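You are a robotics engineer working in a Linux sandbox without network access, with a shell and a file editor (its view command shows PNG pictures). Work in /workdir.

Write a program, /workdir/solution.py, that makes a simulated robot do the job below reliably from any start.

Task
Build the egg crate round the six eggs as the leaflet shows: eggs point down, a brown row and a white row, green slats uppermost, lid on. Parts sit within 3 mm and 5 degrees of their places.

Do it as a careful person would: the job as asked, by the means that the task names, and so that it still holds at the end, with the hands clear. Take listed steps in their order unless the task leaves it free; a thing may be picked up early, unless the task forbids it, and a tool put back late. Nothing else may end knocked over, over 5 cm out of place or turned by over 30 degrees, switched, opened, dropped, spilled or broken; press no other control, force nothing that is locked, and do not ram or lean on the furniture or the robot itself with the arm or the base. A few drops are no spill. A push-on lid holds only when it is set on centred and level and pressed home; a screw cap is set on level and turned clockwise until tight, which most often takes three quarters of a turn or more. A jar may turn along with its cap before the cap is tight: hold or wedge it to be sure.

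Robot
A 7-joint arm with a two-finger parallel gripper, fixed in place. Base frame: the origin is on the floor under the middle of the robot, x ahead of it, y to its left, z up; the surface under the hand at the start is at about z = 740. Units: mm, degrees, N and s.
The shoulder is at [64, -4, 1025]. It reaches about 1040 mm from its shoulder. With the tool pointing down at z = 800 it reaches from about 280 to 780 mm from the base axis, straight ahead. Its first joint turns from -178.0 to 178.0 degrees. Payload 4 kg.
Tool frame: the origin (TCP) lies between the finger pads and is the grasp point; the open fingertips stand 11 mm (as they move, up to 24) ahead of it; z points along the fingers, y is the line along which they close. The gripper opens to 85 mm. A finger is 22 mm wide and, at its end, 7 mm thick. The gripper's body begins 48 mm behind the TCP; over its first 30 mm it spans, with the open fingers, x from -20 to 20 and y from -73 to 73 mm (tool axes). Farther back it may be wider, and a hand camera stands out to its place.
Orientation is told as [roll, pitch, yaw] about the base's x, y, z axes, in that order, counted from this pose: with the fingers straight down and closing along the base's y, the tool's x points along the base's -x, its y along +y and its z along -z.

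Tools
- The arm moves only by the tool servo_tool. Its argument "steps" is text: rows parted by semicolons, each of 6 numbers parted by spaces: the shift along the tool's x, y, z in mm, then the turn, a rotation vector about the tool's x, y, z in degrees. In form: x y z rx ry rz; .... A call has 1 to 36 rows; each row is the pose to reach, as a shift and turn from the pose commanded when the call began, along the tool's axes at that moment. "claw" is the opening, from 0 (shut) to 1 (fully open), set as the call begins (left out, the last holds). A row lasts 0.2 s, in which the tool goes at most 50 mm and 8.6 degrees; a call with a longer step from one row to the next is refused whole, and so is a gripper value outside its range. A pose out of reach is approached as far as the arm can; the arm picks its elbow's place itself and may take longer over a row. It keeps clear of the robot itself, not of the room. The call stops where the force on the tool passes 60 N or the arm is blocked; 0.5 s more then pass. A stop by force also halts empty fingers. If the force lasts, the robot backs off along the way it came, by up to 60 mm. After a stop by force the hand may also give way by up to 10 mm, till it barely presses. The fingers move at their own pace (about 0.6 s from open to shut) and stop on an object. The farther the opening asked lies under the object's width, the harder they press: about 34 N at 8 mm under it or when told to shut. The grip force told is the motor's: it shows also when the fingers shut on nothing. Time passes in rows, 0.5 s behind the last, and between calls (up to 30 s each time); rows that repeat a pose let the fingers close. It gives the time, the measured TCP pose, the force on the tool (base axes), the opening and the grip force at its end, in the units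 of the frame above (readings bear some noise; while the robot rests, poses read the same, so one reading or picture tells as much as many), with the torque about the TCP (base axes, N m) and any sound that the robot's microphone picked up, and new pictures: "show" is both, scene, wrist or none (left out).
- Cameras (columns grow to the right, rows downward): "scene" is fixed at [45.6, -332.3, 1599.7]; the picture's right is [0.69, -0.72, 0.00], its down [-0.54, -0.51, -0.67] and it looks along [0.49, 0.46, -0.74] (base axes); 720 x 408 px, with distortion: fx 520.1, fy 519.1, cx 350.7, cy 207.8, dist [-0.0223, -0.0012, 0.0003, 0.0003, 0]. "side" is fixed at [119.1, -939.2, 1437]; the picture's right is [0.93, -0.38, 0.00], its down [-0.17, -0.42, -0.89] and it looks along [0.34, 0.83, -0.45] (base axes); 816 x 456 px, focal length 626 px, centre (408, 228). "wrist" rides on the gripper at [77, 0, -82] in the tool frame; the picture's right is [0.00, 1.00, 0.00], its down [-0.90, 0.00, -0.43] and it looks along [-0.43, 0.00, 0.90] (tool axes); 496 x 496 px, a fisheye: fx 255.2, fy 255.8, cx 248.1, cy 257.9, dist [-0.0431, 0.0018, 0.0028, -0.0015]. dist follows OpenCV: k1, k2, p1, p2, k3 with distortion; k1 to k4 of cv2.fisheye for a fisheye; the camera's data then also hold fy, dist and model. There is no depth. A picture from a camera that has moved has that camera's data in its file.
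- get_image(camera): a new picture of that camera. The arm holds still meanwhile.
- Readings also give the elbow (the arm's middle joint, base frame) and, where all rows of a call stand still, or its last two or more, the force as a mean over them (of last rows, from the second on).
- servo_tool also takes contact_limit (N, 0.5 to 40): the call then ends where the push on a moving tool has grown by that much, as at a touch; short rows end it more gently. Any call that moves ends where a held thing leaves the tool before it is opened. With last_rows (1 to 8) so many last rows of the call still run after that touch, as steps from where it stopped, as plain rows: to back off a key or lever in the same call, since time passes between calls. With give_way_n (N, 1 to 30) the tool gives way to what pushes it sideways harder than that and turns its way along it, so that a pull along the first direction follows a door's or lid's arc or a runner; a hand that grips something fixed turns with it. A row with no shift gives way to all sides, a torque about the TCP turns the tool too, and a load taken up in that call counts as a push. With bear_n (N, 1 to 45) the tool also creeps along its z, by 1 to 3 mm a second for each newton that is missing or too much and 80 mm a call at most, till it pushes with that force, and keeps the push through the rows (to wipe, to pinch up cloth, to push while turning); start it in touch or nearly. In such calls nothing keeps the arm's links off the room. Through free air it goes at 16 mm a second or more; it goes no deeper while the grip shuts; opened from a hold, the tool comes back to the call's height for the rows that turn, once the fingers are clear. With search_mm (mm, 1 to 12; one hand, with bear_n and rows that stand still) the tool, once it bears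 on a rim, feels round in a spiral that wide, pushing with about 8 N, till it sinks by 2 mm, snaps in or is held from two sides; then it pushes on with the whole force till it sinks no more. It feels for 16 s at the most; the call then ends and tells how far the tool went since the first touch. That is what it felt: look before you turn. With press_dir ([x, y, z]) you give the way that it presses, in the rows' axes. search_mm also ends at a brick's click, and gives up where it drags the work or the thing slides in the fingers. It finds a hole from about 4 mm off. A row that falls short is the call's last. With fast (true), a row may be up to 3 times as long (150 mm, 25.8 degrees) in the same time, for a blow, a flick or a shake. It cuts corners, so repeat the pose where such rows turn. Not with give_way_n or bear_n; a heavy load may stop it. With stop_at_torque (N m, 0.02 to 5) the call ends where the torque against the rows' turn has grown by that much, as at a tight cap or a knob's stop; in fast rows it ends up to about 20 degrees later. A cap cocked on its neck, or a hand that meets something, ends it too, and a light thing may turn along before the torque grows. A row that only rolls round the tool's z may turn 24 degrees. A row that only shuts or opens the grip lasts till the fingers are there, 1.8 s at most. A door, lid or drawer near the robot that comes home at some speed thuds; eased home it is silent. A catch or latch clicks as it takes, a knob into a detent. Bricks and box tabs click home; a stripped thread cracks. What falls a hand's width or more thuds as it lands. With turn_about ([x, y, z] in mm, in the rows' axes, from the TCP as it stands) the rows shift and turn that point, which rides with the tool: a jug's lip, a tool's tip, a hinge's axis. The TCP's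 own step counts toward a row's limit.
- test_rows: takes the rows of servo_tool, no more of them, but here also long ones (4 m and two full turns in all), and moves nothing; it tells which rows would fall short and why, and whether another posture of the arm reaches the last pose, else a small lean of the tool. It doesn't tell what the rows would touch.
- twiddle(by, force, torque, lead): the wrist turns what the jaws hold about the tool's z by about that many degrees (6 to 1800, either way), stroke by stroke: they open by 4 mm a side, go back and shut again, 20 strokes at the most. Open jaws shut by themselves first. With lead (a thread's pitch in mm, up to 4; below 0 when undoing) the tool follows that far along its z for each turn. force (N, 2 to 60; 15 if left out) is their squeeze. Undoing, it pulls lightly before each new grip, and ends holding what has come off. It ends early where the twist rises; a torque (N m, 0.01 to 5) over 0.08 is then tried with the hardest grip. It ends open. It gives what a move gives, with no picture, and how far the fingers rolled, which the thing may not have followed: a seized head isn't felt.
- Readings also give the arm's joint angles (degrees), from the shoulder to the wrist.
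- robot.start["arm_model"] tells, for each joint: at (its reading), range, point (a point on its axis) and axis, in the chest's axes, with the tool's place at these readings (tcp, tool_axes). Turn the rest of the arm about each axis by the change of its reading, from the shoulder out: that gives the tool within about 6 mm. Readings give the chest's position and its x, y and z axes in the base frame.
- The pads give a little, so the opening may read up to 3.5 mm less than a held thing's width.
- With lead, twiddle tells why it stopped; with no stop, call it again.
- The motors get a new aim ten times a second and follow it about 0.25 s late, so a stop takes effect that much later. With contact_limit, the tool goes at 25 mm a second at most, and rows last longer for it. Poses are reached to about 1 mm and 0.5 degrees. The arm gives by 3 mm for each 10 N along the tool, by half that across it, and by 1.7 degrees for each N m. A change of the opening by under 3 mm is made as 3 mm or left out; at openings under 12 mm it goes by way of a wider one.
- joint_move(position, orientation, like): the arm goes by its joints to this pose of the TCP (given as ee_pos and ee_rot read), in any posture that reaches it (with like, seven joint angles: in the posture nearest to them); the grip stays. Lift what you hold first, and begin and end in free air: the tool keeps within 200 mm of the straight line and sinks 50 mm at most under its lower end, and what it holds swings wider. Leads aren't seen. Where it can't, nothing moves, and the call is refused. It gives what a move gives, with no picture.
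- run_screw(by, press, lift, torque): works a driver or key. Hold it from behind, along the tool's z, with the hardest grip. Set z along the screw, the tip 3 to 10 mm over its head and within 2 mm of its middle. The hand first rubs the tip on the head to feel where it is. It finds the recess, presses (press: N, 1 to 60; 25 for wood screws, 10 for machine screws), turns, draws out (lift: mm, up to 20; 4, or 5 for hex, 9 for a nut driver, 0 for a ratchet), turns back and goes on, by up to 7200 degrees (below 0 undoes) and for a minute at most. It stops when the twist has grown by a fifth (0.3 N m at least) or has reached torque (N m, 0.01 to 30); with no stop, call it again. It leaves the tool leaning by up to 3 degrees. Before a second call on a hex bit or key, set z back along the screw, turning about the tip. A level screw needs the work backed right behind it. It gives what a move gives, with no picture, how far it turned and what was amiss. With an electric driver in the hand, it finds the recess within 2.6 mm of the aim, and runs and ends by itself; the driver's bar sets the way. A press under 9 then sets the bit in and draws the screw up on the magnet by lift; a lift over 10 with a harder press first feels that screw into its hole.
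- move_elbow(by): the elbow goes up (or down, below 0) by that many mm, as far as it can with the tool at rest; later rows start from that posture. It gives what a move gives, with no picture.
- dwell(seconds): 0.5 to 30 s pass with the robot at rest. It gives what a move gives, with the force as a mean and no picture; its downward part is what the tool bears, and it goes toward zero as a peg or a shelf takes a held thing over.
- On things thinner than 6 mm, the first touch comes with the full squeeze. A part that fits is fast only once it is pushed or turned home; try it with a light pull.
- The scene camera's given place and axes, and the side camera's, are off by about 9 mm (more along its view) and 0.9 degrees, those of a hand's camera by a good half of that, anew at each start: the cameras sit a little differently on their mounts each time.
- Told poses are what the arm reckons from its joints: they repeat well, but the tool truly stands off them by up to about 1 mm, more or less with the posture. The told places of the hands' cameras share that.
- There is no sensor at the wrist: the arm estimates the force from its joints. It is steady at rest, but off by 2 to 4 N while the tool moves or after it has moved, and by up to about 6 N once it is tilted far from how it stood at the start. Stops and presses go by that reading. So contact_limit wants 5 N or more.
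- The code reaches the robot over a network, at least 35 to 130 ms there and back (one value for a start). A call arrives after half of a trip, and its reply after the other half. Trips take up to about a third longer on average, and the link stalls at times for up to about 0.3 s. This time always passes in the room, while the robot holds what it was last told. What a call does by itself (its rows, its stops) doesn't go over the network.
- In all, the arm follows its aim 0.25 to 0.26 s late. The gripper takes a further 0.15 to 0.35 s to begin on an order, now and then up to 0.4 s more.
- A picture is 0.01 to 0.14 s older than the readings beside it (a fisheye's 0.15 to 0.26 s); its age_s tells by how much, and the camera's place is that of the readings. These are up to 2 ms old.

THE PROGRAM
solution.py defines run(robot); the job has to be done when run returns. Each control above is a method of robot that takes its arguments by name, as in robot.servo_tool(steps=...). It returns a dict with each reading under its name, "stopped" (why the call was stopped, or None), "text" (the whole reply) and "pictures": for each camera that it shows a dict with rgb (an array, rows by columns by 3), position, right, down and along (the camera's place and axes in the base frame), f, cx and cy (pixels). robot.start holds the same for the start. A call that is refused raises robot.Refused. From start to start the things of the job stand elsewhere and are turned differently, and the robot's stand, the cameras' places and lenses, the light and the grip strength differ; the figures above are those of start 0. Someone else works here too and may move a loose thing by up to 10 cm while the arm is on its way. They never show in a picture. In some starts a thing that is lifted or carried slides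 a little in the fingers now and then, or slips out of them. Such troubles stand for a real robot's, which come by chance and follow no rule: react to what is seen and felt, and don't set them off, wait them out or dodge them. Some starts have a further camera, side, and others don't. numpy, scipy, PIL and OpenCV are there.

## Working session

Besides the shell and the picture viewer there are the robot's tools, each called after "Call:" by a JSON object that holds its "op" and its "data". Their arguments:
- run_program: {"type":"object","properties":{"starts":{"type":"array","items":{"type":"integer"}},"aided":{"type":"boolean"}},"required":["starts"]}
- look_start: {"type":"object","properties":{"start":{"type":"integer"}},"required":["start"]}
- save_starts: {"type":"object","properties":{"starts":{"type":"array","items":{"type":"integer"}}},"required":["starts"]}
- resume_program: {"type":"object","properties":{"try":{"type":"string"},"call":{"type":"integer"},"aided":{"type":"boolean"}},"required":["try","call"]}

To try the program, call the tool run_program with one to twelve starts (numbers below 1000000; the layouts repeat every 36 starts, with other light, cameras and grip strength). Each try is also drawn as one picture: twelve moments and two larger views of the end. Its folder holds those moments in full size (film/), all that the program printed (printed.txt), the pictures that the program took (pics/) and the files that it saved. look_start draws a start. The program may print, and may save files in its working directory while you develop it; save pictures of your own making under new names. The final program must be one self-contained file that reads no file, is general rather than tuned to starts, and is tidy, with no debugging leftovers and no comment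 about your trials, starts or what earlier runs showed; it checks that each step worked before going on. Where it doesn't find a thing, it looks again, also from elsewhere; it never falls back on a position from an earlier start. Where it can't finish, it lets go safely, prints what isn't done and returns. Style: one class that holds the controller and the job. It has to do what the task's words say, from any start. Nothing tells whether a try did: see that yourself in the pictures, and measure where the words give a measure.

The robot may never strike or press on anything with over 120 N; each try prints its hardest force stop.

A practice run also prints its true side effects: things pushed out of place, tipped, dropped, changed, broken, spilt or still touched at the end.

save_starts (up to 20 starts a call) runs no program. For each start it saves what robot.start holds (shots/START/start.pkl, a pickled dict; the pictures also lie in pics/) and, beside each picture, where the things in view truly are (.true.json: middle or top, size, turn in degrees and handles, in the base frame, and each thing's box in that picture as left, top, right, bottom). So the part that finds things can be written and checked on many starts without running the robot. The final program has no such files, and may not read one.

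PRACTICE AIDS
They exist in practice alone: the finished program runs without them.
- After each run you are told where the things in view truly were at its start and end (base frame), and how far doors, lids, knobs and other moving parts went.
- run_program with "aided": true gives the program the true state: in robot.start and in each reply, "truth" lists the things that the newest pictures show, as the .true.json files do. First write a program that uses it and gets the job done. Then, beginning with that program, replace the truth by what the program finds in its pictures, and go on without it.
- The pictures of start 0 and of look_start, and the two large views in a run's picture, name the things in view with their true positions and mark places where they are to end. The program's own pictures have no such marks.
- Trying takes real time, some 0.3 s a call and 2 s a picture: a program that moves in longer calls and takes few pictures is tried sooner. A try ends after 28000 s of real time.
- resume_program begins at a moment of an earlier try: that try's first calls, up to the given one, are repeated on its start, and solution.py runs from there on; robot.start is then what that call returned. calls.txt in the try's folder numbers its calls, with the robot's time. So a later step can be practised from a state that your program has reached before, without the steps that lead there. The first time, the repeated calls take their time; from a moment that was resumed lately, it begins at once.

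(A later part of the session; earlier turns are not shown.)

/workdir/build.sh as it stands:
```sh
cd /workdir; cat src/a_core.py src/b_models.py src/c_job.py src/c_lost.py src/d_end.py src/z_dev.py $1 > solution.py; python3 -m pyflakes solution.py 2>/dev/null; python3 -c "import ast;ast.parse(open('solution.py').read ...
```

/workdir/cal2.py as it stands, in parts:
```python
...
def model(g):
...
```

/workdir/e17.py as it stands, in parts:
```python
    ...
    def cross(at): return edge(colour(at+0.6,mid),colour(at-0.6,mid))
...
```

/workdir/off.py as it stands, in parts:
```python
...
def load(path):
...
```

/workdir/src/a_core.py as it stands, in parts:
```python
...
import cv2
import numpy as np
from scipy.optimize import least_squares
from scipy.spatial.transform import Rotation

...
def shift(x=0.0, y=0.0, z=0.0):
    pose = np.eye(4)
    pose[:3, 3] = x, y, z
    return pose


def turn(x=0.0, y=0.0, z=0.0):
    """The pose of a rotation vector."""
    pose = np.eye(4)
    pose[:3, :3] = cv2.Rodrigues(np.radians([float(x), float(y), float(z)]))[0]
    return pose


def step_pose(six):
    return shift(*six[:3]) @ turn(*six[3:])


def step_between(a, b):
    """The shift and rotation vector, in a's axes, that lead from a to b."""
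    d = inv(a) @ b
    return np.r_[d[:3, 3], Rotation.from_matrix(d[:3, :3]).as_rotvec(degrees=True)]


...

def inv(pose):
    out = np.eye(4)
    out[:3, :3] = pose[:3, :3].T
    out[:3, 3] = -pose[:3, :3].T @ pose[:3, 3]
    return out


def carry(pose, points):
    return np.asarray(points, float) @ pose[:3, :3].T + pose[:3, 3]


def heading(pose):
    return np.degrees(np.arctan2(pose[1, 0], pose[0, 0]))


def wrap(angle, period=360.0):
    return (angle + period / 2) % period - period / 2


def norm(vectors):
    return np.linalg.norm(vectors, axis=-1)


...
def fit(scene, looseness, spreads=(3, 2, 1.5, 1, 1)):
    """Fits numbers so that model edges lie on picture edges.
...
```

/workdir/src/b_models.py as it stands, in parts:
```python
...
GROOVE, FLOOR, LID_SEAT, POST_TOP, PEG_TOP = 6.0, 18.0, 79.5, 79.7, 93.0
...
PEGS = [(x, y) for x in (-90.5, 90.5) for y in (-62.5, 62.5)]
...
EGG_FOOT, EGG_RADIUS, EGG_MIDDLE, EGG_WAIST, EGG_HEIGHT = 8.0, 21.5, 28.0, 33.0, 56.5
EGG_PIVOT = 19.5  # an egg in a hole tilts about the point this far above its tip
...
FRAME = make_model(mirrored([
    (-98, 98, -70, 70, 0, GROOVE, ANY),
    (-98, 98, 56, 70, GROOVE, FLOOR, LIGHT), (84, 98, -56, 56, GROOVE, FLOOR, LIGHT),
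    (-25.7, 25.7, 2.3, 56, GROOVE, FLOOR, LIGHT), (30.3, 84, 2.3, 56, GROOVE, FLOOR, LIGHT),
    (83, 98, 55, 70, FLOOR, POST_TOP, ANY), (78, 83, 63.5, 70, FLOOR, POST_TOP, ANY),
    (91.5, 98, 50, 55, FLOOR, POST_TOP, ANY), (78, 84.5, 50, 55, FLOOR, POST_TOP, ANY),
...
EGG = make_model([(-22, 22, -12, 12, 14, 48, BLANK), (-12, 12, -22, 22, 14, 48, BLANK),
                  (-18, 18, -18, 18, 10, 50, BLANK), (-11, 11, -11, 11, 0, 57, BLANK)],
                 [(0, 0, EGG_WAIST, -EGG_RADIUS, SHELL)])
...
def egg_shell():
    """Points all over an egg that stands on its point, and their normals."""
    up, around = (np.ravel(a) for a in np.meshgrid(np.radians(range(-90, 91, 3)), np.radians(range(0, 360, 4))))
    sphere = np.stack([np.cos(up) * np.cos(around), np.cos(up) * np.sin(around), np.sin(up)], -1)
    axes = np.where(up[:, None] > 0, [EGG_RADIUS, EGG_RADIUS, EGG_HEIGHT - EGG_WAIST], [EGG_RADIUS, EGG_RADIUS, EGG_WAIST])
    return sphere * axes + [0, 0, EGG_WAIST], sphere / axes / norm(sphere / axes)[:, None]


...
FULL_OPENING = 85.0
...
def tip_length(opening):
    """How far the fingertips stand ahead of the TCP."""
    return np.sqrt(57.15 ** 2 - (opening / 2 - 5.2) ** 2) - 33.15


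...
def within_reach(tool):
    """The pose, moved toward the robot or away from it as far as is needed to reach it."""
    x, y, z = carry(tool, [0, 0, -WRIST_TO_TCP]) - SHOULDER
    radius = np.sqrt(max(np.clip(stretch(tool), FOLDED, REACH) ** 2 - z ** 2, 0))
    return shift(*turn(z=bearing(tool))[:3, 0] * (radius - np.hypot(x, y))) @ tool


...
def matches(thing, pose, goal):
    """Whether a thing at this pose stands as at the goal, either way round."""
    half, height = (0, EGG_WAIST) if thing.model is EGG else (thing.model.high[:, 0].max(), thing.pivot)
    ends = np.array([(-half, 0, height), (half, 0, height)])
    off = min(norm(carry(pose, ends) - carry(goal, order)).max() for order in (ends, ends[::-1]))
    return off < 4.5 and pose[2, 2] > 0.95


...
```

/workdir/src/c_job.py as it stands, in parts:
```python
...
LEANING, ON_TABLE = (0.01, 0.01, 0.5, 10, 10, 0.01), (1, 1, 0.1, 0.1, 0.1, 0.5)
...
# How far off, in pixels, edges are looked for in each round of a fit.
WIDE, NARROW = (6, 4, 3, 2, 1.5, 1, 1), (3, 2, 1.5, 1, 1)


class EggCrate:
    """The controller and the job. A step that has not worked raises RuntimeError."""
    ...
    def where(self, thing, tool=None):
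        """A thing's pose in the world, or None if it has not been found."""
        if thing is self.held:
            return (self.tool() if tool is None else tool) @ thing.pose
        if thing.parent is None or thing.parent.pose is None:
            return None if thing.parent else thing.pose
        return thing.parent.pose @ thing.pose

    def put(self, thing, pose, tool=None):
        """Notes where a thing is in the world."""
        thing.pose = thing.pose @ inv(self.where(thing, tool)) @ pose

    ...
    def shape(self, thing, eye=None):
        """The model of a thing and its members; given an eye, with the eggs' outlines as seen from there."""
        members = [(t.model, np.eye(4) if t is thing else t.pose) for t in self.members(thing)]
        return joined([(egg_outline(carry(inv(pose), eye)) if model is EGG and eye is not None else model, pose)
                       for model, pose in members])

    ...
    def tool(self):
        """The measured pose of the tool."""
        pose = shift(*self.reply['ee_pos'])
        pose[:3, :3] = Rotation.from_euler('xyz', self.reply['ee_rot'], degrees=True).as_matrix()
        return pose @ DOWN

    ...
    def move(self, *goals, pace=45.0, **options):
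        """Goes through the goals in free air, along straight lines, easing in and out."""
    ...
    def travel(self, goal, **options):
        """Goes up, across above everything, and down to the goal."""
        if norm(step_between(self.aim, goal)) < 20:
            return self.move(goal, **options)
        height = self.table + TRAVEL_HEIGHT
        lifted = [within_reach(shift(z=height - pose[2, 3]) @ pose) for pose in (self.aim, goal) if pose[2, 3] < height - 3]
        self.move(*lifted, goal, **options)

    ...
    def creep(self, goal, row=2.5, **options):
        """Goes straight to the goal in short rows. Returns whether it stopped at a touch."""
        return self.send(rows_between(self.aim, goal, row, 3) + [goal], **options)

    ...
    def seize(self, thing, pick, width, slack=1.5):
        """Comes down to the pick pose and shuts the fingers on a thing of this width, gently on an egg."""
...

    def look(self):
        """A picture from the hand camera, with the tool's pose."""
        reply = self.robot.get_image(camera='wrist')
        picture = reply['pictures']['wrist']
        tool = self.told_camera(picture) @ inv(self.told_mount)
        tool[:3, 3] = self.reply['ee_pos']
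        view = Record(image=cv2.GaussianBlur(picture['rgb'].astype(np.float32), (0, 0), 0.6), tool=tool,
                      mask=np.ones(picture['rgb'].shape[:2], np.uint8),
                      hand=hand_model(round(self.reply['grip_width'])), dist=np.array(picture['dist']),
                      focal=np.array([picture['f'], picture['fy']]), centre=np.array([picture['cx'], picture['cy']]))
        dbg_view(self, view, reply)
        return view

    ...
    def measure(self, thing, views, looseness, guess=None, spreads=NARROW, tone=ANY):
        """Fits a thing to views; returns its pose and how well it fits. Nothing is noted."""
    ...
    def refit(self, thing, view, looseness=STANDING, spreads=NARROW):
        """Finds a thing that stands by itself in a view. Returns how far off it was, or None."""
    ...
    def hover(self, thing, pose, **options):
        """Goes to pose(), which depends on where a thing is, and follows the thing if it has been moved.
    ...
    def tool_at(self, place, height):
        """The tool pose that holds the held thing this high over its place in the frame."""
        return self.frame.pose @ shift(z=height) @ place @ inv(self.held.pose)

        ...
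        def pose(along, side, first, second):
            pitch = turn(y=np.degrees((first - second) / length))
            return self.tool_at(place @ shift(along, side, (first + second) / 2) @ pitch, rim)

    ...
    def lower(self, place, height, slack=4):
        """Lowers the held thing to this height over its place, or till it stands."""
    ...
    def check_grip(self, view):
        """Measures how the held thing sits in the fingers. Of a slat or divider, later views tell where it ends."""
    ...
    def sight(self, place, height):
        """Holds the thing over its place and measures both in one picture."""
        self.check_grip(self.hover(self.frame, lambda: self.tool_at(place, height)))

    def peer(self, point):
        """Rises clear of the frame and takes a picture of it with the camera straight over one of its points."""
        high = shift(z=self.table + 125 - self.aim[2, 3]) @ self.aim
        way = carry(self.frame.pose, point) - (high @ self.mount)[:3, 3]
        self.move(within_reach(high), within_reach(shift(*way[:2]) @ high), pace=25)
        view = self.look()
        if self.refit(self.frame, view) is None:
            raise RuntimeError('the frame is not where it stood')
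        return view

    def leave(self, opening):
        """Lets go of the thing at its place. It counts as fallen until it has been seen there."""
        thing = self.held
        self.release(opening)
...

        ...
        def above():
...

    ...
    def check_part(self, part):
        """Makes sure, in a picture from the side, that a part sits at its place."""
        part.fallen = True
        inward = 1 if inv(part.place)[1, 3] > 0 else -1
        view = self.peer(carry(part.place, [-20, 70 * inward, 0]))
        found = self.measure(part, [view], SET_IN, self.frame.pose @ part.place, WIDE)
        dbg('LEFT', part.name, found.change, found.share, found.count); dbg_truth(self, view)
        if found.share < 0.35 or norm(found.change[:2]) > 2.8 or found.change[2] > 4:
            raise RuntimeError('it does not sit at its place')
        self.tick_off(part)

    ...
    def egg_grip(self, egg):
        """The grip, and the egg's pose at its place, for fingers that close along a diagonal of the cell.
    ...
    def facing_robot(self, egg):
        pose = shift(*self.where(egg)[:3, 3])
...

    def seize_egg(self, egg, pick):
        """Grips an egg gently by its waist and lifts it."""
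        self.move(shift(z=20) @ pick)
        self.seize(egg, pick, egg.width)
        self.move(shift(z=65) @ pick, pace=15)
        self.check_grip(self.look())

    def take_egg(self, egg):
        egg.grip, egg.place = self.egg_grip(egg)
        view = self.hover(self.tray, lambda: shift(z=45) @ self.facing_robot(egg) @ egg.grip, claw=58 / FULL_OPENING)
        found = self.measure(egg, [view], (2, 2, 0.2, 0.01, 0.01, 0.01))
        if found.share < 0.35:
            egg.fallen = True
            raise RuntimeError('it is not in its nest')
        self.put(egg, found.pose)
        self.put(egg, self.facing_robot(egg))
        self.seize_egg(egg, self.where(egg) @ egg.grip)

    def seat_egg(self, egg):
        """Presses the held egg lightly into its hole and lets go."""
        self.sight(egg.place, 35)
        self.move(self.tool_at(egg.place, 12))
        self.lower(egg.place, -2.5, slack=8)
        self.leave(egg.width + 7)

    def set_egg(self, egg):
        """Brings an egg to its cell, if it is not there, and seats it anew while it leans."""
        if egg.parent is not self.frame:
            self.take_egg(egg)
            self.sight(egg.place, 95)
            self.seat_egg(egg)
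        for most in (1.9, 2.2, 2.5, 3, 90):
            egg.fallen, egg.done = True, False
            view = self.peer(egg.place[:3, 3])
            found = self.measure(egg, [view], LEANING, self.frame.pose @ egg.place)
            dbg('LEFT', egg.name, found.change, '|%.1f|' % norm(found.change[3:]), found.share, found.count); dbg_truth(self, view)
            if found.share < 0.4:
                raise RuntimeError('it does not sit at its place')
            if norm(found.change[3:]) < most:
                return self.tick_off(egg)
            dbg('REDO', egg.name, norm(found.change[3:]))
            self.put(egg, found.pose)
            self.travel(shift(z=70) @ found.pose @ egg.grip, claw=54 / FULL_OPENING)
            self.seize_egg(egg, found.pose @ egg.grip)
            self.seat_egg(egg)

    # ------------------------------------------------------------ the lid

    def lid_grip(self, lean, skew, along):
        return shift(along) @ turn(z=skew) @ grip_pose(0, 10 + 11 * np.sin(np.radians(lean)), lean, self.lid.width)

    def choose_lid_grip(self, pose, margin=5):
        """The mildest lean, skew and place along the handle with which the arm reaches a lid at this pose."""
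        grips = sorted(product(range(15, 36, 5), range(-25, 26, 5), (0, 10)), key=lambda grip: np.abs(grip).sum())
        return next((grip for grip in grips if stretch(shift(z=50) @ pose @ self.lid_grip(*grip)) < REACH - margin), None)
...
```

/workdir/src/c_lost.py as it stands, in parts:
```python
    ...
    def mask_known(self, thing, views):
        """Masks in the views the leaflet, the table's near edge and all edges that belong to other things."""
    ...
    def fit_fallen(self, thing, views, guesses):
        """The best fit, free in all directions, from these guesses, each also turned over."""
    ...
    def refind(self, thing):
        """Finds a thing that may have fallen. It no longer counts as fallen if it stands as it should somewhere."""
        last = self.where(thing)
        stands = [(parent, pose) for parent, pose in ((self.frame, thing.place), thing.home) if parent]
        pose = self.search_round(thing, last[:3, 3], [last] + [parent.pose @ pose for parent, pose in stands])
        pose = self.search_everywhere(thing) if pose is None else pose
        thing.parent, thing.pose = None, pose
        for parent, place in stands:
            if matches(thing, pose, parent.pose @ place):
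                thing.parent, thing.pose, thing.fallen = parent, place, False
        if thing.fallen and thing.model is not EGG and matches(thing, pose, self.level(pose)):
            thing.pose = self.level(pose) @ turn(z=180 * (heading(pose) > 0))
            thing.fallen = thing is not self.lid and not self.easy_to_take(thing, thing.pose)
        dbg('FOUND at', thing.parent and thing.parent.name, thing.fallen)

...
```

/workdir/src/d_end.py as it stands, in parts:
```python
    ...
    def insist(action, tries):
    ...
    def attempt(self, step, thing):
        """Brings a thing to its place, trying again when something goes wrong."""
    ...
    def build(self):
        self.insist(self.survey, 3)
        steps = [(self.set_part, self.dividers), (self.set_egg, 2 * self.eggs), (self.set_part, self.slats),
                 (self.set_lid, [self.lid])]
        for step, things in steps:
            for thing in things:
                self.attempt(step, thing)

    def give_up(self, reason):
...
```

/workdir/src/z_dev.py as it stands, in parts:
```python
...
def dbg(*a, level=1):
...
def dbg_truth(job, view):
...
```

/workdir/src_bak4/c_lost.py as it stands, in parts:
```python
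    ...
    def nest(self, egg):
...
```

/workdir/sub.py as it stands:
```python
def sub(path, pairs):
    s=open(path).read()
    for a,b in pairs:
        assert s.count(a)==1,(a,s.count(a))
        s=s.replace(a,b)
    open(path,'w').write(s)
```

```bash
cd /workdir; cat > e30.py <<'E'
from dev import *
import re
from multiprocessing import Pool
def prep(d,n,gamma):
    _,v,M,T,so,mount=pickle.load(open(d+'/fit%04d.pkl'%n,'rb'))
    rgb=cv2.imread(d+'/view%04d.png'%v.n)[...,::-1].astype(np.float32); v.mask=np.ones((496,496),np.uint8)
    v.image=cv2.GaussianBlur(255*(rgb/255)**gamma,(0,0),0.6)
    return v,T,so,mount
C=np.array([(x,y,z) for x,y in PEGS for z in (FLOOR,50)])
def job(d):
    L=open(d+'/dbg.txt').read().split('\n')
    ic=[i for i,l in enumerate(L) if l.startswith('calib')][-1]
    cal=[int(l.split()[1]) for l in L[:ic] if l.startswith('  fit')][-6:]
    ie=[i for i,l in enumerate(L) if l.startswith('===== ') and 'egg' in l]
    if not ie: return
    later=[int(l.split()[1]) for l in L[ie[0]:ie[6] if len(ie)>6 else None] if re.match(r'  fit \d+ view \d+ frame',l)][:15]
    out=[]
    for gamma in (1,2.2):
        S=[];sh=[]
        for n in cal:
            v,T,so,mount=prep(d,n,gamma)
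            f=fit(lambda x:[(v,FRAME,T@step_pose(x),so)],(8,8,15,1.5,1.5,3)); S.append((v.tool,T@step_pose(f.numbers))); sh.append(f.share)
        F=S[0][0]@mount@S[0][1]; F=shift(*F[:3,3])@turn(z=heading(F))
        r=least_squares(lambda x:np.ravel([carry(t@mount@step_pose(x[:6])@s,C)-carry(F@shift(*x[6:9])@turn(z=x[9]),C) for t,s in S]),np.zeros(10))
        m=mount@step_pose(r.x[:6]); P=[]
        for n in later:
            v,T,so,m0=prep(d,n,gamma); W=v.tool@m0@T; cam=inv(v.tool@m)
            f=fit(lambda x:[(v,FRAME,cam@W@step_pose(x),so)],(4,4,.5,.1,.1,2)); P.append((W@step_pose(f.numbers))[:3,3]); sh.append(f.share)
        P=np.array(P); out.append(np.r_[r.fun.std(),np.median(norm(np.diff(P[:,:2],axis=0))),np.median(abs(np.diff(P[:,2]))),np.mean(sh),np.min(sh),r.x[:6]])
    print(d[5:],out[0][:5],out[1][:5],'mount diff',out[1][5:]-out[0][5:],flush=True); return out
if __name__=='__main__':
    with Pool(2) as p: R=[r for r in p.map(job,sorted(glob.glob('runs/029_start*')+glob.glob('runs/028_start7[4-9]')),1) if r]
    print(np.mean(R,0)[:,:5])
E
time python3 e30.py
```

```text
028_start75 [0.22 0.64 0.27 0.77 0.58] [0.21 0.65 0.27 0.79 0.57] mount diff [-0.08  0.04  0.01  0.01  0.01  0.  ]
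028_start74 [46.95  3.34  0.06  0.25  0.05] [47.06  2.28  0.08  0.28  0.06] mount diff [ 0.78 -0.42  0.01 -0.08 -0.17  0.02]
028_start77 [0.22 0.51 0.25 0.78 0.6 ] [0.22 0.51 0.21 0.76 0.56] mount diff [-0.14 -0.04  0.03 -0.01  0.03 -0.03]
028_start78 [0.22 0.44 0.18 0.82 0.65] [0.22 0.46 0.21 0.82 0.64] mount diff [-0.17  0.1  -0.08  0.02  0.04 -0.04]
028_start79 [0.15 0.43 0.17 0.76 0.55] [0.16 0.47 0.08 0.78 0.58] mount diff [-0.35  0.07 -0.1   0.01  0.08 -0.12]
029_start72 [0.27 0.49 0.18 0.76 0.58] [0.24 0.45 0.11 0.79 0.59] mount diff [-0.33 -0.08  0.06 -0.    0.07 -0.1 ]
029_start73 [0.19 0.52 0.08 0.82 0.72] [0.18 0.51 0.08 0.83 0.71] mount diff [-0.12  0.09 -0.06  0.02  0.03 -0.03]
029_start76 [0.2  0.5  0.13 0.81 0.6 ] [0.2  0.5  0.11 0.81 0.6 ] mount diff [-0.11 -0.04 -0.03 -0.01  0.02  0.  ]
029_start82 [0.2  0.33 0.23 0.79 0.59] [0.22 0.35 0.17 0.76 0.51] mount diff [-0.38 -0.09  0.05 -0.02  0.08 -0.06]
029_start83 [0.31 0.51 0.21 0.68 0.5 ] [0.3  0.54 0.17 0.69 0.45] mount diff [-0.27 -0.05 -0.14 -0.01  0.06 -0.14]
029_start84 [0.25 0.3  0.21 0.74 0.54] [0.22 0.45 0.14 0.74 0.51] mount diff [-0.25  0.03 -0.    0.01  0.05 -0.06]
029_start85 [0.3  0.55 0.16 0.79 0.62] [0.29 0.51 0.14 0.8  0.6 ] mount diff [-0.13  0.02 -0.01  0.01  0.03 -0.05]
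029_start86 [0.2  0.31 0.11 0.84 0.66] [0.18 0.29 0.15 0.86 0.67] mount diff [-0.07 -0.09  0.03 -0.02  0.01 -0.02]
029_start87 [0.18 0.35 0.23 0.79 0.59] [0.18 0.3  0.15 0.75 0.5 ] mount diff [-0.1  -0.06  0.08 -0.01  0.01  0.02]
029_start88 [0.3  0.62 0.16 0.82 0.64] [0.31 0.6  0.21 0.81 0.63] mount diff [-0.09 -0.04 -0.   -0.01  0.02 -0.02]
029_start89 [0.18 0.24 0.22 0.81 0.68] [0.16 0.3  0.2  0.78 0.56] mount diff [ 0.01  0.04  0.    0.01 -0.01  0.01]
029_start90 [0.22 0.46 0.21 0.79 0.64] [0.22 0.4  0.26 0.81 0.67] mount diff [-0.17  0.    0.03  0.    0.04 -0.15]
[[2.98 0.62 0.18 0.75 0.58]
 [2.97 0.56 0.16 0.76 0.55]]
real	0m51.794s
user	1m35.568s
sys	0m0.481s
```

```bash
cd /workdir; python3 - <<'E'
import pickle,numpy as np
rows,V,R=pickle.load(open('v/var.pkl','rb')); print(np.percentile(R[:,0,5],[0,2,10,50]).round(2),np.percentile(R[:,1,5],[0,2,10,50]).round(2))
E
cp -r src src_bak8; cat > u7.py <<'E'
from sub import sub
s=open('src/c_job.py').read()
a=s.index('    def seize_egg(self'); b=s.index('    # ------------------------------------------------------------ the lid')
s=s[:a]+'''    def take_egg(self, egg):
        """Grips an egg gently by its waist and lifts it out of its nest."""
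        grip, egg.place = self.egg_grip(egg)
        view = self.hover(self.tray, lambda: shift(z=45) @ self.facing_robot(egg) @ grip, claw=58 / FULL_OPENING)
        found = self.measure(egg, [view], (2, 2, 0.2, 0.01, 0.01, 0.01))
        if found.share < 0.35:
            egg.fallen = True
            raise RuntimeError('it is not in its nest')
        self.put(egg, found.pose)
        self.put(egg, self.facing_robot(egg))
        pick = self.where(egg) @ grip
        self.move(shift(z=20) @ pick)
        self.seize(egg, pick, egg.width)
        self.move(shift(z=65) @ pick, pace=15)
        self.check_grip(self.look())

    def check_egg(self, egg):
        """Measures an egg in its cell from straight above. Returns how far it leans."""
        egg.fallen, egg.done = True, False
        view = self.peer(egg.place[:3, 3], LINEAR)
        found = self.measure(egg, [view], LEANING)
        if found.share < 0.5 or norm(found.change[3:]) > 6:
            wide = self.measure(egg, [view], LEANING, spreads=WIDE)
            found = max(found, self.measure(egg, [view], LEANING, wide.pose), key=lambda f: f.share)
        dbg('LEFT', egg.name, np.r_[found.change[:3], step_between(self.frame.pose @ egg.place, found.pose)[3:]], '|%.1f|' % tilt(found.pose), found.share, found.count); dbg_truth(self, view)
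        if found.share < 0.35:
            raise RuntimeError('it does not sit at its place')
        self.put(egg, found.pose)
        egg.fallen = False
        return tilt(found.pose)

    def roll_egg(self, egg, rotation):
        """Rolls an egg in its hole by a rotation vector, under the tips of the shut fingers."""
        grip, place = self.egg_grip(egg)
        start = self.where(egg)
        pivot = shift(*carry(start, [0, 0, EGG_PIVOT]))
        roll = pivot @ turn(*rotation) @ inv(pivot)
        touch = self.frame.pose @ place @ grip
        shell = carry(start, egg_shell()[0])
        top = shell[(shell @ touch[:3, 2]).argmin()]
        touch[:3, 3] = top - tip_length(0) * touch[:3, 2]
        way = shift(*carry(roll, top) - top)
        self.travel(shift(z=35) @ touch, claw=0)
        self.move(touch @ shift(z=-5))
        pressed = touch @ shift(z=PRESS)
        self.creep(pressed, row=1.5)
        a = self.tool()
        dbg('  on top', step_between(touch, a), self.reply['ft_force'])
        self.creep(way @ pressed, row=1)
        dbg('  rolled', way[:3, 3], (self.tool() - a)[:3, 3], self.reply['ft_force'])
        self.creep(way @ touch @ shift(z=-5), row=1.5)
        self.put(egg, roll @ start)

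    def right_egg(self, egg, most):
        """Rolls an egg upright if it leans by more than this. Returns whether it did lean."""
        for strokes in range(8):
            lean = self.check_egg(egg)
            if lean < most + 0.3 * strokes:
                egg.done = True
                return strokes > 0
            axis = np.cross(self.where(egg)[:3, 2], [0, 0, 1])
            dbg('ROLL', egg.name, lean)
            self.roll_egg(egg, min(lean, 15) * axis / norm(axis))
        raise RuntimeError('it does not stay upright')

    def set_egg(self, egg):
        """Brings an egg to its cell, presses it lightly into the hole and sees that it stands upright."""
        if egg.parent is not self.frame:
            self.take_egg(egg)
            self.sight(egg.place, 95)
            self.sight(egg.place, 35)
            self.move(self.tool_at(egg.place, 12))
            self.lower(egg.place, -2.5, slack=8)
            self.leave(egg.width + 7)
        return self.right_egg(egg, 1.8)

'''+s[b:]
open('src/c_job.py','w').write(s)
sub('src/c_job.py',[
('''    def look(self):
        """A picture from the hand camera, with the tool's pose."""''','''    def look(self, gamma=1.0):
        """A picture from the hand camera, with the tool's pose."""'''),
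('''        view = Record(image=cv2.GaussianBlur(picture['rgb'].astype(np.float32), (0, 0), 0.6), tool=tool,
                      mask=np.ones(picture['rgb'].shape[:2], np.uint8),''','''        image = (255 * (picture['rgb'] / 255) ** gamma).astype(np.float32)
        view = Record(image=cv2.GaussianBlur(image, (0, 0), 0.6), tool=tool, mask=np.ones(image.shape[:2], np.uint8),'''),
('def peer(self, point):','def peer(self, point, gamma=1.0):'),
('''pace=25)
        view = self.look()''','''pace=25)
        view = self.look(gamma)'''),
('''WIDE, NARROW = (6, 4, 3, 2, 1.5, 1, 1), (3, 2, 1.5, 1, 1)
''','''WIDE, NARROW = (6, 4, 3, 2, 1.5, 1, 1), (3, 2, 1.5, 1, 1)
LINEAR = 2.2  # the gamma that turns a picture into linear light, where blur does not shift an edge
PRESS = 1.5
''')])
sub('src/a_core.py',[('''def wrap(angle''','''def tilt(pose):
    return np.degrees(np.arccos(np.clip(pose[2, 2], -1, 1)))


def wrap(angle''')])
E
python3 u7.py
cat > x11.py <<'E'

def run(robot):
    global PRESS
    j=EggCrate(robot); j.insist(j.survey,3); rng=np.random.default_rng(1)
    for d in j.dividers: j.attempt(j.set_part,d)
    for e in j.eggs[:3]: j.attempt(j.set_egg,e)
    for k,PRESS in enumerate((1.5,1.5,2.5,2.5,0.8)):
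        dbg('ROUND',PRESS)
        for e in j.eggs[:3]:
            a=rng.uniform(0,6.3); m=rng.uniform(3,12)
            dbg('PERTURB',m)
            try:
                j.check_egg(e); j.roll_egg(e,m*np.array([np.cos(a),np.sin(a),0])); j.right_egg(e,1.8)
            except RuntimeError as t: dbg('TROUBLE',t); return
        j.reply=robot.dwell(seconds=30)
    for e in j.eggs[:3]: j.check_egg(e)
E
sh build.sh x11.py
```

```text
[0.27 0.53 0.64 0.84] [0.57 0.71 0.87 0.97]
```

Call:
{"op": "run_program", "data": {"starts": [73,85], "aided": true}}

```text
start 73: the program ran to its end; ended at 914 s after 404 calls; force stops 0; side effects: ec egg1 is still touched; picture: runs/030_start73/film.png
truly, at the start (base frame, mm): egg crate frame middle [610.0, 238.0, 786.0], turned -96.0 degrees; long slat middle [575.0, 456.0, 763.0], turned -83.0 degrees; short slat middle [505.0, 52.0, 763.0], turned -98.0 degrees; long slat middle [618.0, 461.0, 763.0], turned -83.0 degrees; short slat middle [549.0, 46.0, 763.0], turned -98.0 degrees; long slat middle [662.0, 466.0, 763.0], turned -83.0 degrees; short slat middle [592.0, 40.0, 763.0], turned -98.0 degrees; long slat middle [706.0, 472.0, 763.0], turned -83.0 degrees; short slat middle [636.0, 35.0, 763.0], turned -98.0 degrees; long divider middle [749.0, 477.0, 762.0], turned -83.0 degrees; cross divider middle [679.0, 29.0, 762.0], turned -98.0 degrees; cross divider middle [723.0, 23.0, 762.0], turned -98.0 degrees; brown egg middle [611.0, -119.0, 776.0], turned -85.0 degrees; brown egg middle [687.0, -113.0, 776.0], turned -85.0 degrees; brown egg middle [762.0, -107.0, 776.0], turned -85.0 degrees; white egg middle [617.0, -195.0, 776.0], turned -85.0 degrees
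truly, at the end (base frame, mm): egg crate frame middle [611.0, 238.0, 786.0], turned -96.0 degrees; long slat middle [573.0, 455.0, 763.0], turned -83.0 degrees; short slat middle [505.0, 52.0, 763.0], turned -98.0 degrees; long slat middle [617.0, 461.0, 763.0], turned -83.0 degrees; short slat middle [548.0, 46.0, 763.0], turned -98.0 degrees; long slat middle [660.0, 466.0, 763.0], turned -83.0 degrees; short slat middle [592.0, 40.0, 763.0], turned -98.0 degrees; long slat middle [704.0, 471.0, 763.0], turned -83.0 degrees; short slat middle [636.0, 35.0, 763.0], turned -98.0 degrees; long divider middle [611.0, 239.0, 760.0], turned -96.0 degrees; cross divider middle [614.0, 266.0, 760.0], turned 174.0 degrees; cross divider middle [608.0, 211.0, 760.0], turned 174.0 degrees; brown egg middle [577.0, 186.0, 775.0], turned 159.0 degrees; brown egg middle [583.0, 241.0, 775.0], turned -111.0 degrees; brown egg middle [589.0, 297.0, 775.0], turned 39.0 degrees; white egg middle [617.0, -195.0, 776.0], turned -85.0 degrees

start 85: the program ran to its end; ended at 845 s after 394 calls; force stops 0; side effects: ec egg0 is still touched; picture: runs/030_start85/film.png
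truly, at the start (base frame, mm): egg crate frame middle [619.0, 241.0, 786.0], turned -89.0 degrees; long slat middle [536.0, 472.0, 763.0], turned -87.0 degrees; short slat middle [545.0, 59.0, 763.0], turned -90.0 degrees; long slat middle [580.0, 474.0, 763.0], turned -87.0 degrees; short slat middle [589.0, 59.0, 763.0], turned -90.0 degrees; long slat middle [624.0, 476.0, 763.0], turned -87.0 degrees; short slat middle [633.0, 59.0, 763.0], turned -90.0 degrees; long slat middle [668.0, 479.0, 763.0], turned -87.0 degrees; short slat middle [677.0, 60.0, 763.0], turned -90.0 degrees; long divider middle [712.0, 481.0, 762.0], turned -87.0 degrees; cross divider middle [721.0, 60.0, 762.0], turned -90.0 degrees; cross divider middle [765.0, 60.0, 762.0], turned -90.0 degrees; brown egg middle [625.0, -85.0, 776.0], turned -110.0 degrees; brown egg middle [697.0, -111.0, 776.0], turned -110.0 degrees; brown egg middle [768.0, -136.0, 776.0], turned -110.0 degrees; white egg middle [599.0, -156.0, 776.0], turned -110.0 degrees
truly, at the end (base frame, mm): egg crate frame middle [620.0, 241.0, 786.0], turned -90.0 degrees; long slat middle [535.0, 472.0, 763.0], turned -87.0 degrees; short slat middle [545.0, 60.0, 763.0], turned -90.0 degrees; long slat middle [579.0, 474.0, 763.0], turned -87.0 degrees; short slat middle [589.0, 60.0, 763.0], turned -90.0 degrees; long slat middle [623.0, 476.0, 763.0], turned -87.0 degrees; short slat middle [633.0, 60.0, 763.0], turned -90.0 degrees; long slat middle [666.0, 478.0, 763.0], turned -87.0 degrees; short slat middle [677.0, 60.0, 763.0], turned -90.0 degrees; long divider middle [620.0, 241.0, 760.0], turned -90.0 degrees; cross divider middle [620.0, 269.0, 760.0], turned -180.0 degrees; cross divider middle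 [620.0, 213.0, 760.0], turned 180.0 degrees; brown egg middle [593.0, 241.0, 775.0], turned -136.0 degrees; brown egg middle [592.0, 297.0, 775.0], turned 45.0 degrees; brown egg middle [592.0, 185.0, 775.0], turned 135.0 degrees; white egg middle [599.0, -157.0, 776.0], turned -110.0 degrees
```

```bash
cd /workdir; cat > e31.py <<'E'
import glob,re,sys,numpy as np
for d in sorted(glob.glob('runs/%s_start*'%sys.argv[1])):
    print(d); L=open(d+'/dbg.txt').read().split('\n'); out=''
    for i,l in enumerate(L):
        if l.startswith(('ROUND','TROUBLE')): out+='\n'+l
        if l.startswith('PERTURB') or (l.startswith('=====') and 'egg' in l): out+='\n  '+l[:12]+': '
        m=re.match(r'LEFT \w+ egg \[(.*)\] \|(.*)\|',l)
        if m: out+=' %s{%s}'%(m[2],''.join('#' if len(t)>1 else t for t in re.findall(r'egg \S+ \S+ \S+ t(\d+)',L[i+1])))
        m=re.match(r'  on top \[(.*?)\] \[(.*)\]',l)
        if m: out+=' <z%.1f F%.0f'%(float(m[1].split()[2]),float(m[2].split(',')[2]))
        m=re.match(r'  rolled \[(.*?)\] \[(.*?)\]',l)
        if m: out+=' %.1f/%.1f>'%tuple(np.linalg.norm(np.array(m[k].split(),float)[:2]) for k in (2,1))
    print(out)
E
python3 e31.py 030 | cut -c1-260
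```

```text
runs/030_start73

  ===== brown :  0.8{1}
  ===== brown :  0.4{11}
  ===== brown :  0.3{011}
ROUND 1.5
  PERTURB 11.5:  0.9{011} <z-0.3 F5 7.5/7.4> 6.9{028} <z-0.2 F4 4.1/4.4> 1.1{021}
  PERTURB 11.5:  1.8{021} <z-0.2 F5 7.9/7.4> 11.4{1#1} <z-0.6 F5 6.7/7.3> 2.7{131} <z-0.5 F4 2.0/1.8> 2.7{131} <z-0.2 F5 1.3/1.8> 0.1{101}
  PERTURB 6.81:  1.3{101} <z-0.2 F4 3.8/4.4> 5.6{611} <z0.2 F4 3.8/3.6> 1.5{111}
ROUND 1.5
  PERTURB 6.68:  1.4{111} <z0.1 F4 3.6/4.3> 0.7{010}
  PERTURB 3.25:  0.9{010} <z0.4 F5 1.9/2.1> 2.8{020} <z-0.1 F3 1.6/1.8> 0.3{000}
  PERTURB 7.84:  0.7{000} <z0.7 F2 5.0/5.1> 5.0{500} <z-0.1 F3 1.8/3.2> 0.6{100}
ROUND 2.5
  PERTURB 10.1:  0.6{100} <z-0.1 F5 6.5/6.5> 1.8{102} <z-0.1 F5 1.0/1.2> 0.4{000}
  PERTURB 7.08:  0.2{000} <z0.7 F5 4.7/4.6> 4.0{040} <z-0.1 F5 2.3/2.6> 0.6{000}
  PERTURB 6.63:  0.9{000} <z0.4 F12 3.7/4.3> 1.6{100}
ROUND 2.5
  PERTURB 5.36:  0.6{100} <z-0.5 F7 2.7/3.5> 2.5{102} <z0.2 F5 0.4/1.6> 0.3{101}
  PERTURB 5.52:  0.6{101} <z0.5 F5 2.5/3.6> 3.2{130} <z-0.1 F5 1.1/2.1> 0.6{100}
  PERTURB 11.8:  0.6{100} <z0.3 F6 5.6/7.6> 8.0{700} <z-0.3 F7 4.9/5.2> 0.4{000}
ROUND 0.8
  PERTURB 9.52:  0.9{000} <z-0.2 F3 5.2/6.1> 4.6{004} <z-0.5 F4 2.8/3.0> 0.4{000}
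  PERTURB 5.49:  0.9{000} <z0.0 F4 3.1/3.5> 2.7{010} <z-0.2 F4 0.9/1.7> 6.9{000} <z-1.0 F5 3.3/4.4> 21.9{020}
TROUBLE the arm is held back
runs/030_start85

  ===== brown :  1.0{1}
  ===== brown :  1.0{02}
  ===== brown :  3.7{044} <z0.7 F2 1.4/2.4> 3.0{043} <z1.5 F0 2.2/1.9> 2.9{043} <z1.5 F0 1.6/1.9> 2.6{043}
ROUND 1.5
  PERTURB 11.5:  3.3{043} <z1.1 F0 8.1/7.4> 5.4{063} <z1.1 F2 3.3/3.5> 5.0{053} <z1.3 F1 3.8/3.2> 4.7{053} <z1.1 F2 3.0/3.1> 1.3{013}
  PERTURB 11.5:  0.5{013} <z0.1 F4 7.8/7.4> 9.2{#12} <z0.6 F2 6.1/5.9> 3.7{412} <z1.1 F4 2.8/2.4> 2.8{312} <z1.3 F1 1.5/1.8> 2.9{312} <z1.2 F1 1.6/1.9> 3.5{312} <z1.4 F2 2.1/2.2> 2.5{312}
  PERTURB 6.81:  2.5{312} <z1.2 F1 4.9/4.4> 0.3{310}
ROUND 1.5
  PERTURB 6.68:  1.5{310} <z2.0 F1 4.2/4.3> 1.7{310}
  PERTURB 3.25:  3.3{310} <z0.6 F4 1.7/2.1> 1.8{010} <z1.4 F1 1.1/1.2> 1.5{010}
  PERTURB 7.84:  0.5{010} <z1.6 F1 5.6/5.0> 1.0{011}
ROUND 2.5
  PERTURB 10.1:  1.4{011} <z1.9 F3 6.4/6.5> 0.3{001}
  PERTURB 7.08:  0.3{001} <z0.7 F5 5.2/4.6> 1.4{101}
  PERTURB 6.63:  1.5{101} <z1.6 F3 5.1/4.3> 0.6{101}
ROUND 2.5
  PERTURB 5.36:  0.9{101} <z1.7 F3 2.9/3.5> 0.5{100}
  PERTURB 5.52:  0.7{100} <z0.3 F4 3.1/3.6> 1.7{000}
  PERTURB 11.8:  0.4{000} <z1.5 F3 6.5/7.6> 3.6{003} <z1.3 F4 2.5/2.3> 0.4{001}
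ROUND 0.8
  PERTURB 9.52:  1.0{001} <z1.4 F2 5.6/6.1> 0.6{001}
  PERTURB 5.49:  0.6{001} <z0.3 F2 3.6/3.5> 2.9{100} <z0.8 F1 2.3/1.9> 5.0{100} <z0.6 F0 2.5/3.2> 13.6{100} <z-2.8 F5 6.0/8.0> 40.5{700}
TROUBLE the arm is held back
```

```bash
cd /workdir; python3 - <<'E'
import pickle,glob,numpy as np
from types import SimpleNamespace
for d in ('030_start73','030_start85'):
    fs=sorted(glob.glob('runs/'+d+'/fit*.pkl'))[-14:]
    print(d,['%.0e'%abs(T[:3,:3]@T[:3,:3].T-np.eye(3)).max() for n,v,m,T,s,mo in (pickle.load(open(f,'rb')) for f in fs) if 'egg' in n])
E
cat > u8.py <<'E'
from sub import sub
sub('src/a_core.py',[('''def inv(pose):
    out = np.eye(4)
    out[:3, :3] = pose[:3, :3].T
    out[:3, 3] = -pose[:3, :3].T @ pose[:3, 3]
    return out


''',''),('import numpy as np\n','import numpy as np\nfrom numpy.linalg import inv\n')])
sub('src/b_models.py',[('''    """Whether a thing at this pose stands as at the goal, either way round."""
    half, height = (0, EGG_WAIST) if thing.model is EGG else (thing.model.high[:, 0].max(), thing.pivot)
    ends = np.array([(-half, 0, height), (half, 0, height)])
    off = min(norm(carry(pose, ends) - carry(goal, order)).max() for order in (ends, ends[::-1]))
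    return off < 4.5 and pose[2, 2] > 0.95
''','''    """Whether a thing at this pose stands as at the goal, either way round. An egg may lean in its hole."""
    half, most = (0, 55) if thing.model is EGG else (thing.model.high[:, 0].max(), 18)
    ends = np.array([(-half, 0, thing.pivot), (half, 0, thing.pivot)])
    off = min(norm(carry(pose, ends) - carry(goal, order)).max() for order in (ends, ends[::-1]))
    return off < 4.5 and tilt(pose) < most
''')])
s=open('src/c_job.py').read()
a=s.index('    def check_egg(self'); b=s.index('    # ------------------------------------------------------------ the lid')
s=s[:a]+'''    def check_egg(self, egg):
        """Measures an egg in its cell or nest from straight above. Returns how far it leans."""
        seat = egg.place if egg.parent is self.frame else egg.home[1]
        egg.fallen = True
        egg.pose = shift(*carry(seat, [0, 0, EGG_PIVOT]) - carry(egg.pose, [0, 0, EGG_PIVOT])) @ egg.pose
        view = self.peer(egg.parent, seat[:3, 3], LINEAR)
        found = self.measure(egg, [view], LEANING)
        if found.share < 0.5 or norm(found.change[3:]) > 6:
            wide = self.measure(egg, [view], LEANING, spreads=WIDE)
            found = max(found, self.measure(egg, [view], LEANING, wide.pose), key=lambda f: f.share)
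        dbg('LEFT', egg.name, np.r_[found.change[:3], step_between(egg.parent.pose @ seat, found.pose)[3:]], '|%.1f|' % tilt(found.pose), found.share, found.count); dbg_truth(self, view)
        if found.share < 0.35:
            raise RuntimeError('it does not sit in its hole')
        self.put(egg, found.pose)
        egg.fallen = False
        return tilt(found.pose)

    def roll_egg(self, egg, rotation):
        """Rolls an egg in its hole by a rotation vector, under the tips of the shut fingers."""
        grip, place = self.egg_grip(egg)
        touch = (self.frame.pose @ place if egg.parent is self.frame else self.facing_robot(egg)) @ grip
        start = self.where(egg)
        shell = carry(start, egg_shell()[0])
        top = shell[(shell @ touch[:3, 2]).argmin()]
        touch[:3, 3] = top - tip_length(0) * touch[:3, 2]
        pivot = shift(*carry(start, [0, 0, EGG_PIVOT]))
        roll = pivot @ turn(*rotation) @ inv(pivot)
        way = shift(*carry(roll, top) - top)
        self.travel(shift(z=35) @ touch, claw=0)
        self.move(touch @ shift(z=-5))
        self.creep(touch @ shift(z=2.5), row=1.5)
        # How far the arm gives tells how hard it presses.
        give = step_between(self.tool(), self.aim)[2]
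        self.creep(self.aim @ shift(z=min(2 - give, 1.5)))
        a = self.tool()
        dbg('  on top', step_between(touch, a), self.reply['ft_force'], give)
        self.creep(way @ self.aim, row=1)
        dbg('  rolled', way[:3, 3], (self.tool() - a)[:3, 3], self.reply['ft_force'])
        self.creep(way @ touch @ shift(z=-5), row=1.5)
        self.put(egg, roll @ start)

    def right_egg(self, egg):
        """Rolls an egg upright if it leans. Returns whether it did lean."""
        for strokes in range(9):
            lean = self.check_egg(egg)
            if lean < 1.7 + 0.2 * strokes:
                return strokes > 0
            axis = np.cross(self.where(egg)[:3, 2], [0, 0, 1])
            dbg('ROLL', egg.name, lean)
            self.roll_egg(egg, min(lean, 15) * axis / norm(axis))
        raise RuntimeError('it does not stay upright')

    def set_egg(self, egg):
        """Presses an egg lightly into its cell, unless it is there, and rights it. Returns whether it leant."""
        egg.done = False
        if egg.parent is not self.frame:
            self.take_egg(egg)
            self.sight(egg.place, 95)
            self.sight(egg.place, 35)
            self.move(self.tool_at(egg.place, 12))
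            self.lower(egg.place, -2.5, slack=8)
            self.leave(egg.width + 7)
        leant = self.right_egg(egg)
        egg.done = True
        return leant

'''+s[b:]
open('src/c_job.py','w').write(s)
sub('src/c_job.py',[
('PRESS = 1.5\n',''),
('''    def peer(self, point, gamma=1.0):
        """Rises clear of the frame and takes a picture of it with the camera straight over one of its points."""
        high = shift(z=self.table + 125 - self.aim[2, 3]) @ self.aim
        way = carry(self.frame.pose, point) - (high @ self.mount)[:3, 3]
        self.move(within_reach(high), within_reach(shift(*way[:2]) @ high), pace=25)
        view = self.look(gamma)
        if self.refit(self.frame, view) is None:
            raise RuntimeError('the frame is not where it stood')
''','''    def peer(self, thing, point, gamma=1.0):
        """Rises clear of the frame or the tray and takes a picture with the camera straight over one of its points."""
        high = shift(z=self.table + 125 - self.aim[2, 3]) @ self.aim
        way = carry(thing.pose, point) - (high @ self.mount)[:3, 3]
        self.move(within_reach(high), within_reach(shift(*way[:2]) @ high), pace=25)
        view = self.look(gamma)
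        if self.refit(thing, view) is None:
            raise RuntimeError(f'the {thing.name} is not where it stood')
'''),
('self.peer(carry(part.place','self.peer(self.frame, carry(part.place'),
('''        grip, egg.place = self.egg_grip(egg)
''','''        if tilt(egg.pose) > 3:
            self.right_egg(egg)
        grip, egg.place = self.egg_grip(egg)
''')])
sub('src/c_lost.py',[('''                thing.parent, thing.pose, thing.fallen = parent, place, False
''','''                thing.parent, thing.fallen = parent, False
                thing.pose = inv(parent.pose) @ pose if thing.model is EGG else place
''')])
sub('src/d_end.py',[('''        steps = [(self.set_part, self.dividers), (self.set_egg, 2 * self.eggs), (self.set_part, self.slats),
                 (self.set_lid, [self.lid])]
        for step, things in steps:
            for thing in things:
                self.attempt(step, thing)
''','''        for step, things in (self.set_part, self.dividers), (self.set_egg, 2 * self.eggs), (self.set_part, self.slats):
            for thing in things:
                self.attempt(step, thing)
        # A slight lean grows by itself, so the lid waits until a look at all eggs finds them still upright.
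        for _ in range(6):
            if not any([self.attempt(self.set_egg, egg) for egg in self.eggs]):
                break
            self.reply = self.robot.dwell(seconds=30)
        self.attempt(self.set_lid, self.lid)
''')])
E
python3 u8.py; sh build.sh; python3 - <<'E'
from off import *
for p in ['029_start84/drop1','029_start84/drop3','029_start76/drop1','029_start76/drop2','029_start86/drop1','029_start86/drop2','029_start86/drop3']:
    j,th,views,tr=load('runs/'+p+'.pkl'); j.mask_known(th,views)
    st=[j.frame.pose@th.place,j.tray.pose@th.home[1]]
    f=j.fit_fallen(th,views,[j.where(th)]+st)
    print(p,round(f.share,2),round(tilt(f.pose)),[(carry(f.pose,[0,0,19.5])-carry(s,[0,0,19.5])).round(1) for s in st])
E
```

```text
030_start73 ['1e-06', '1e-05', '2e-04', '2e-03', '1e-02', '1e-01', '1e-01', '1e-01']
030_start85 ['2e-06', '2e-06', '1e-04', '9e-04', '8e-03', '7e-02', '9e-01', '9e-01', '9e-01']
029_start84/drop1 0.73 39 [array([ 0.3, -0.8,  2.6]), array([ 51.5, 374.7,   2. ])]
029_start84/drop3 0.7 39 [array([ 0.2, -0.1,  2.7]), array([ 51.2, 375.4,   1.8])]
029_start76/drop1 0.99 13 [array([-139.5, -514.6,    1.7]), array([-1.2, -1. ,  1.2])]
029_start76/drop2 0.94 168 [array([-142.7, -509.9,   22.4]), array([-3.8,  1.6, 21.9])]
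029_start86/drop1 0.97 13 [array([  71.6, -365.9,    1.2]), array([ 0.2, -0.4,  0.3])]
029_start86/drop2 0.95 19 [array([-1. ,  0.4,  2.1]), array([-71.4, 366.3,   1.1])]
029_start86/drop3 0.98 6 [array([  70.7, -366.4,    0.3]), array([ 0.3, -0.4, -0.6])]
```

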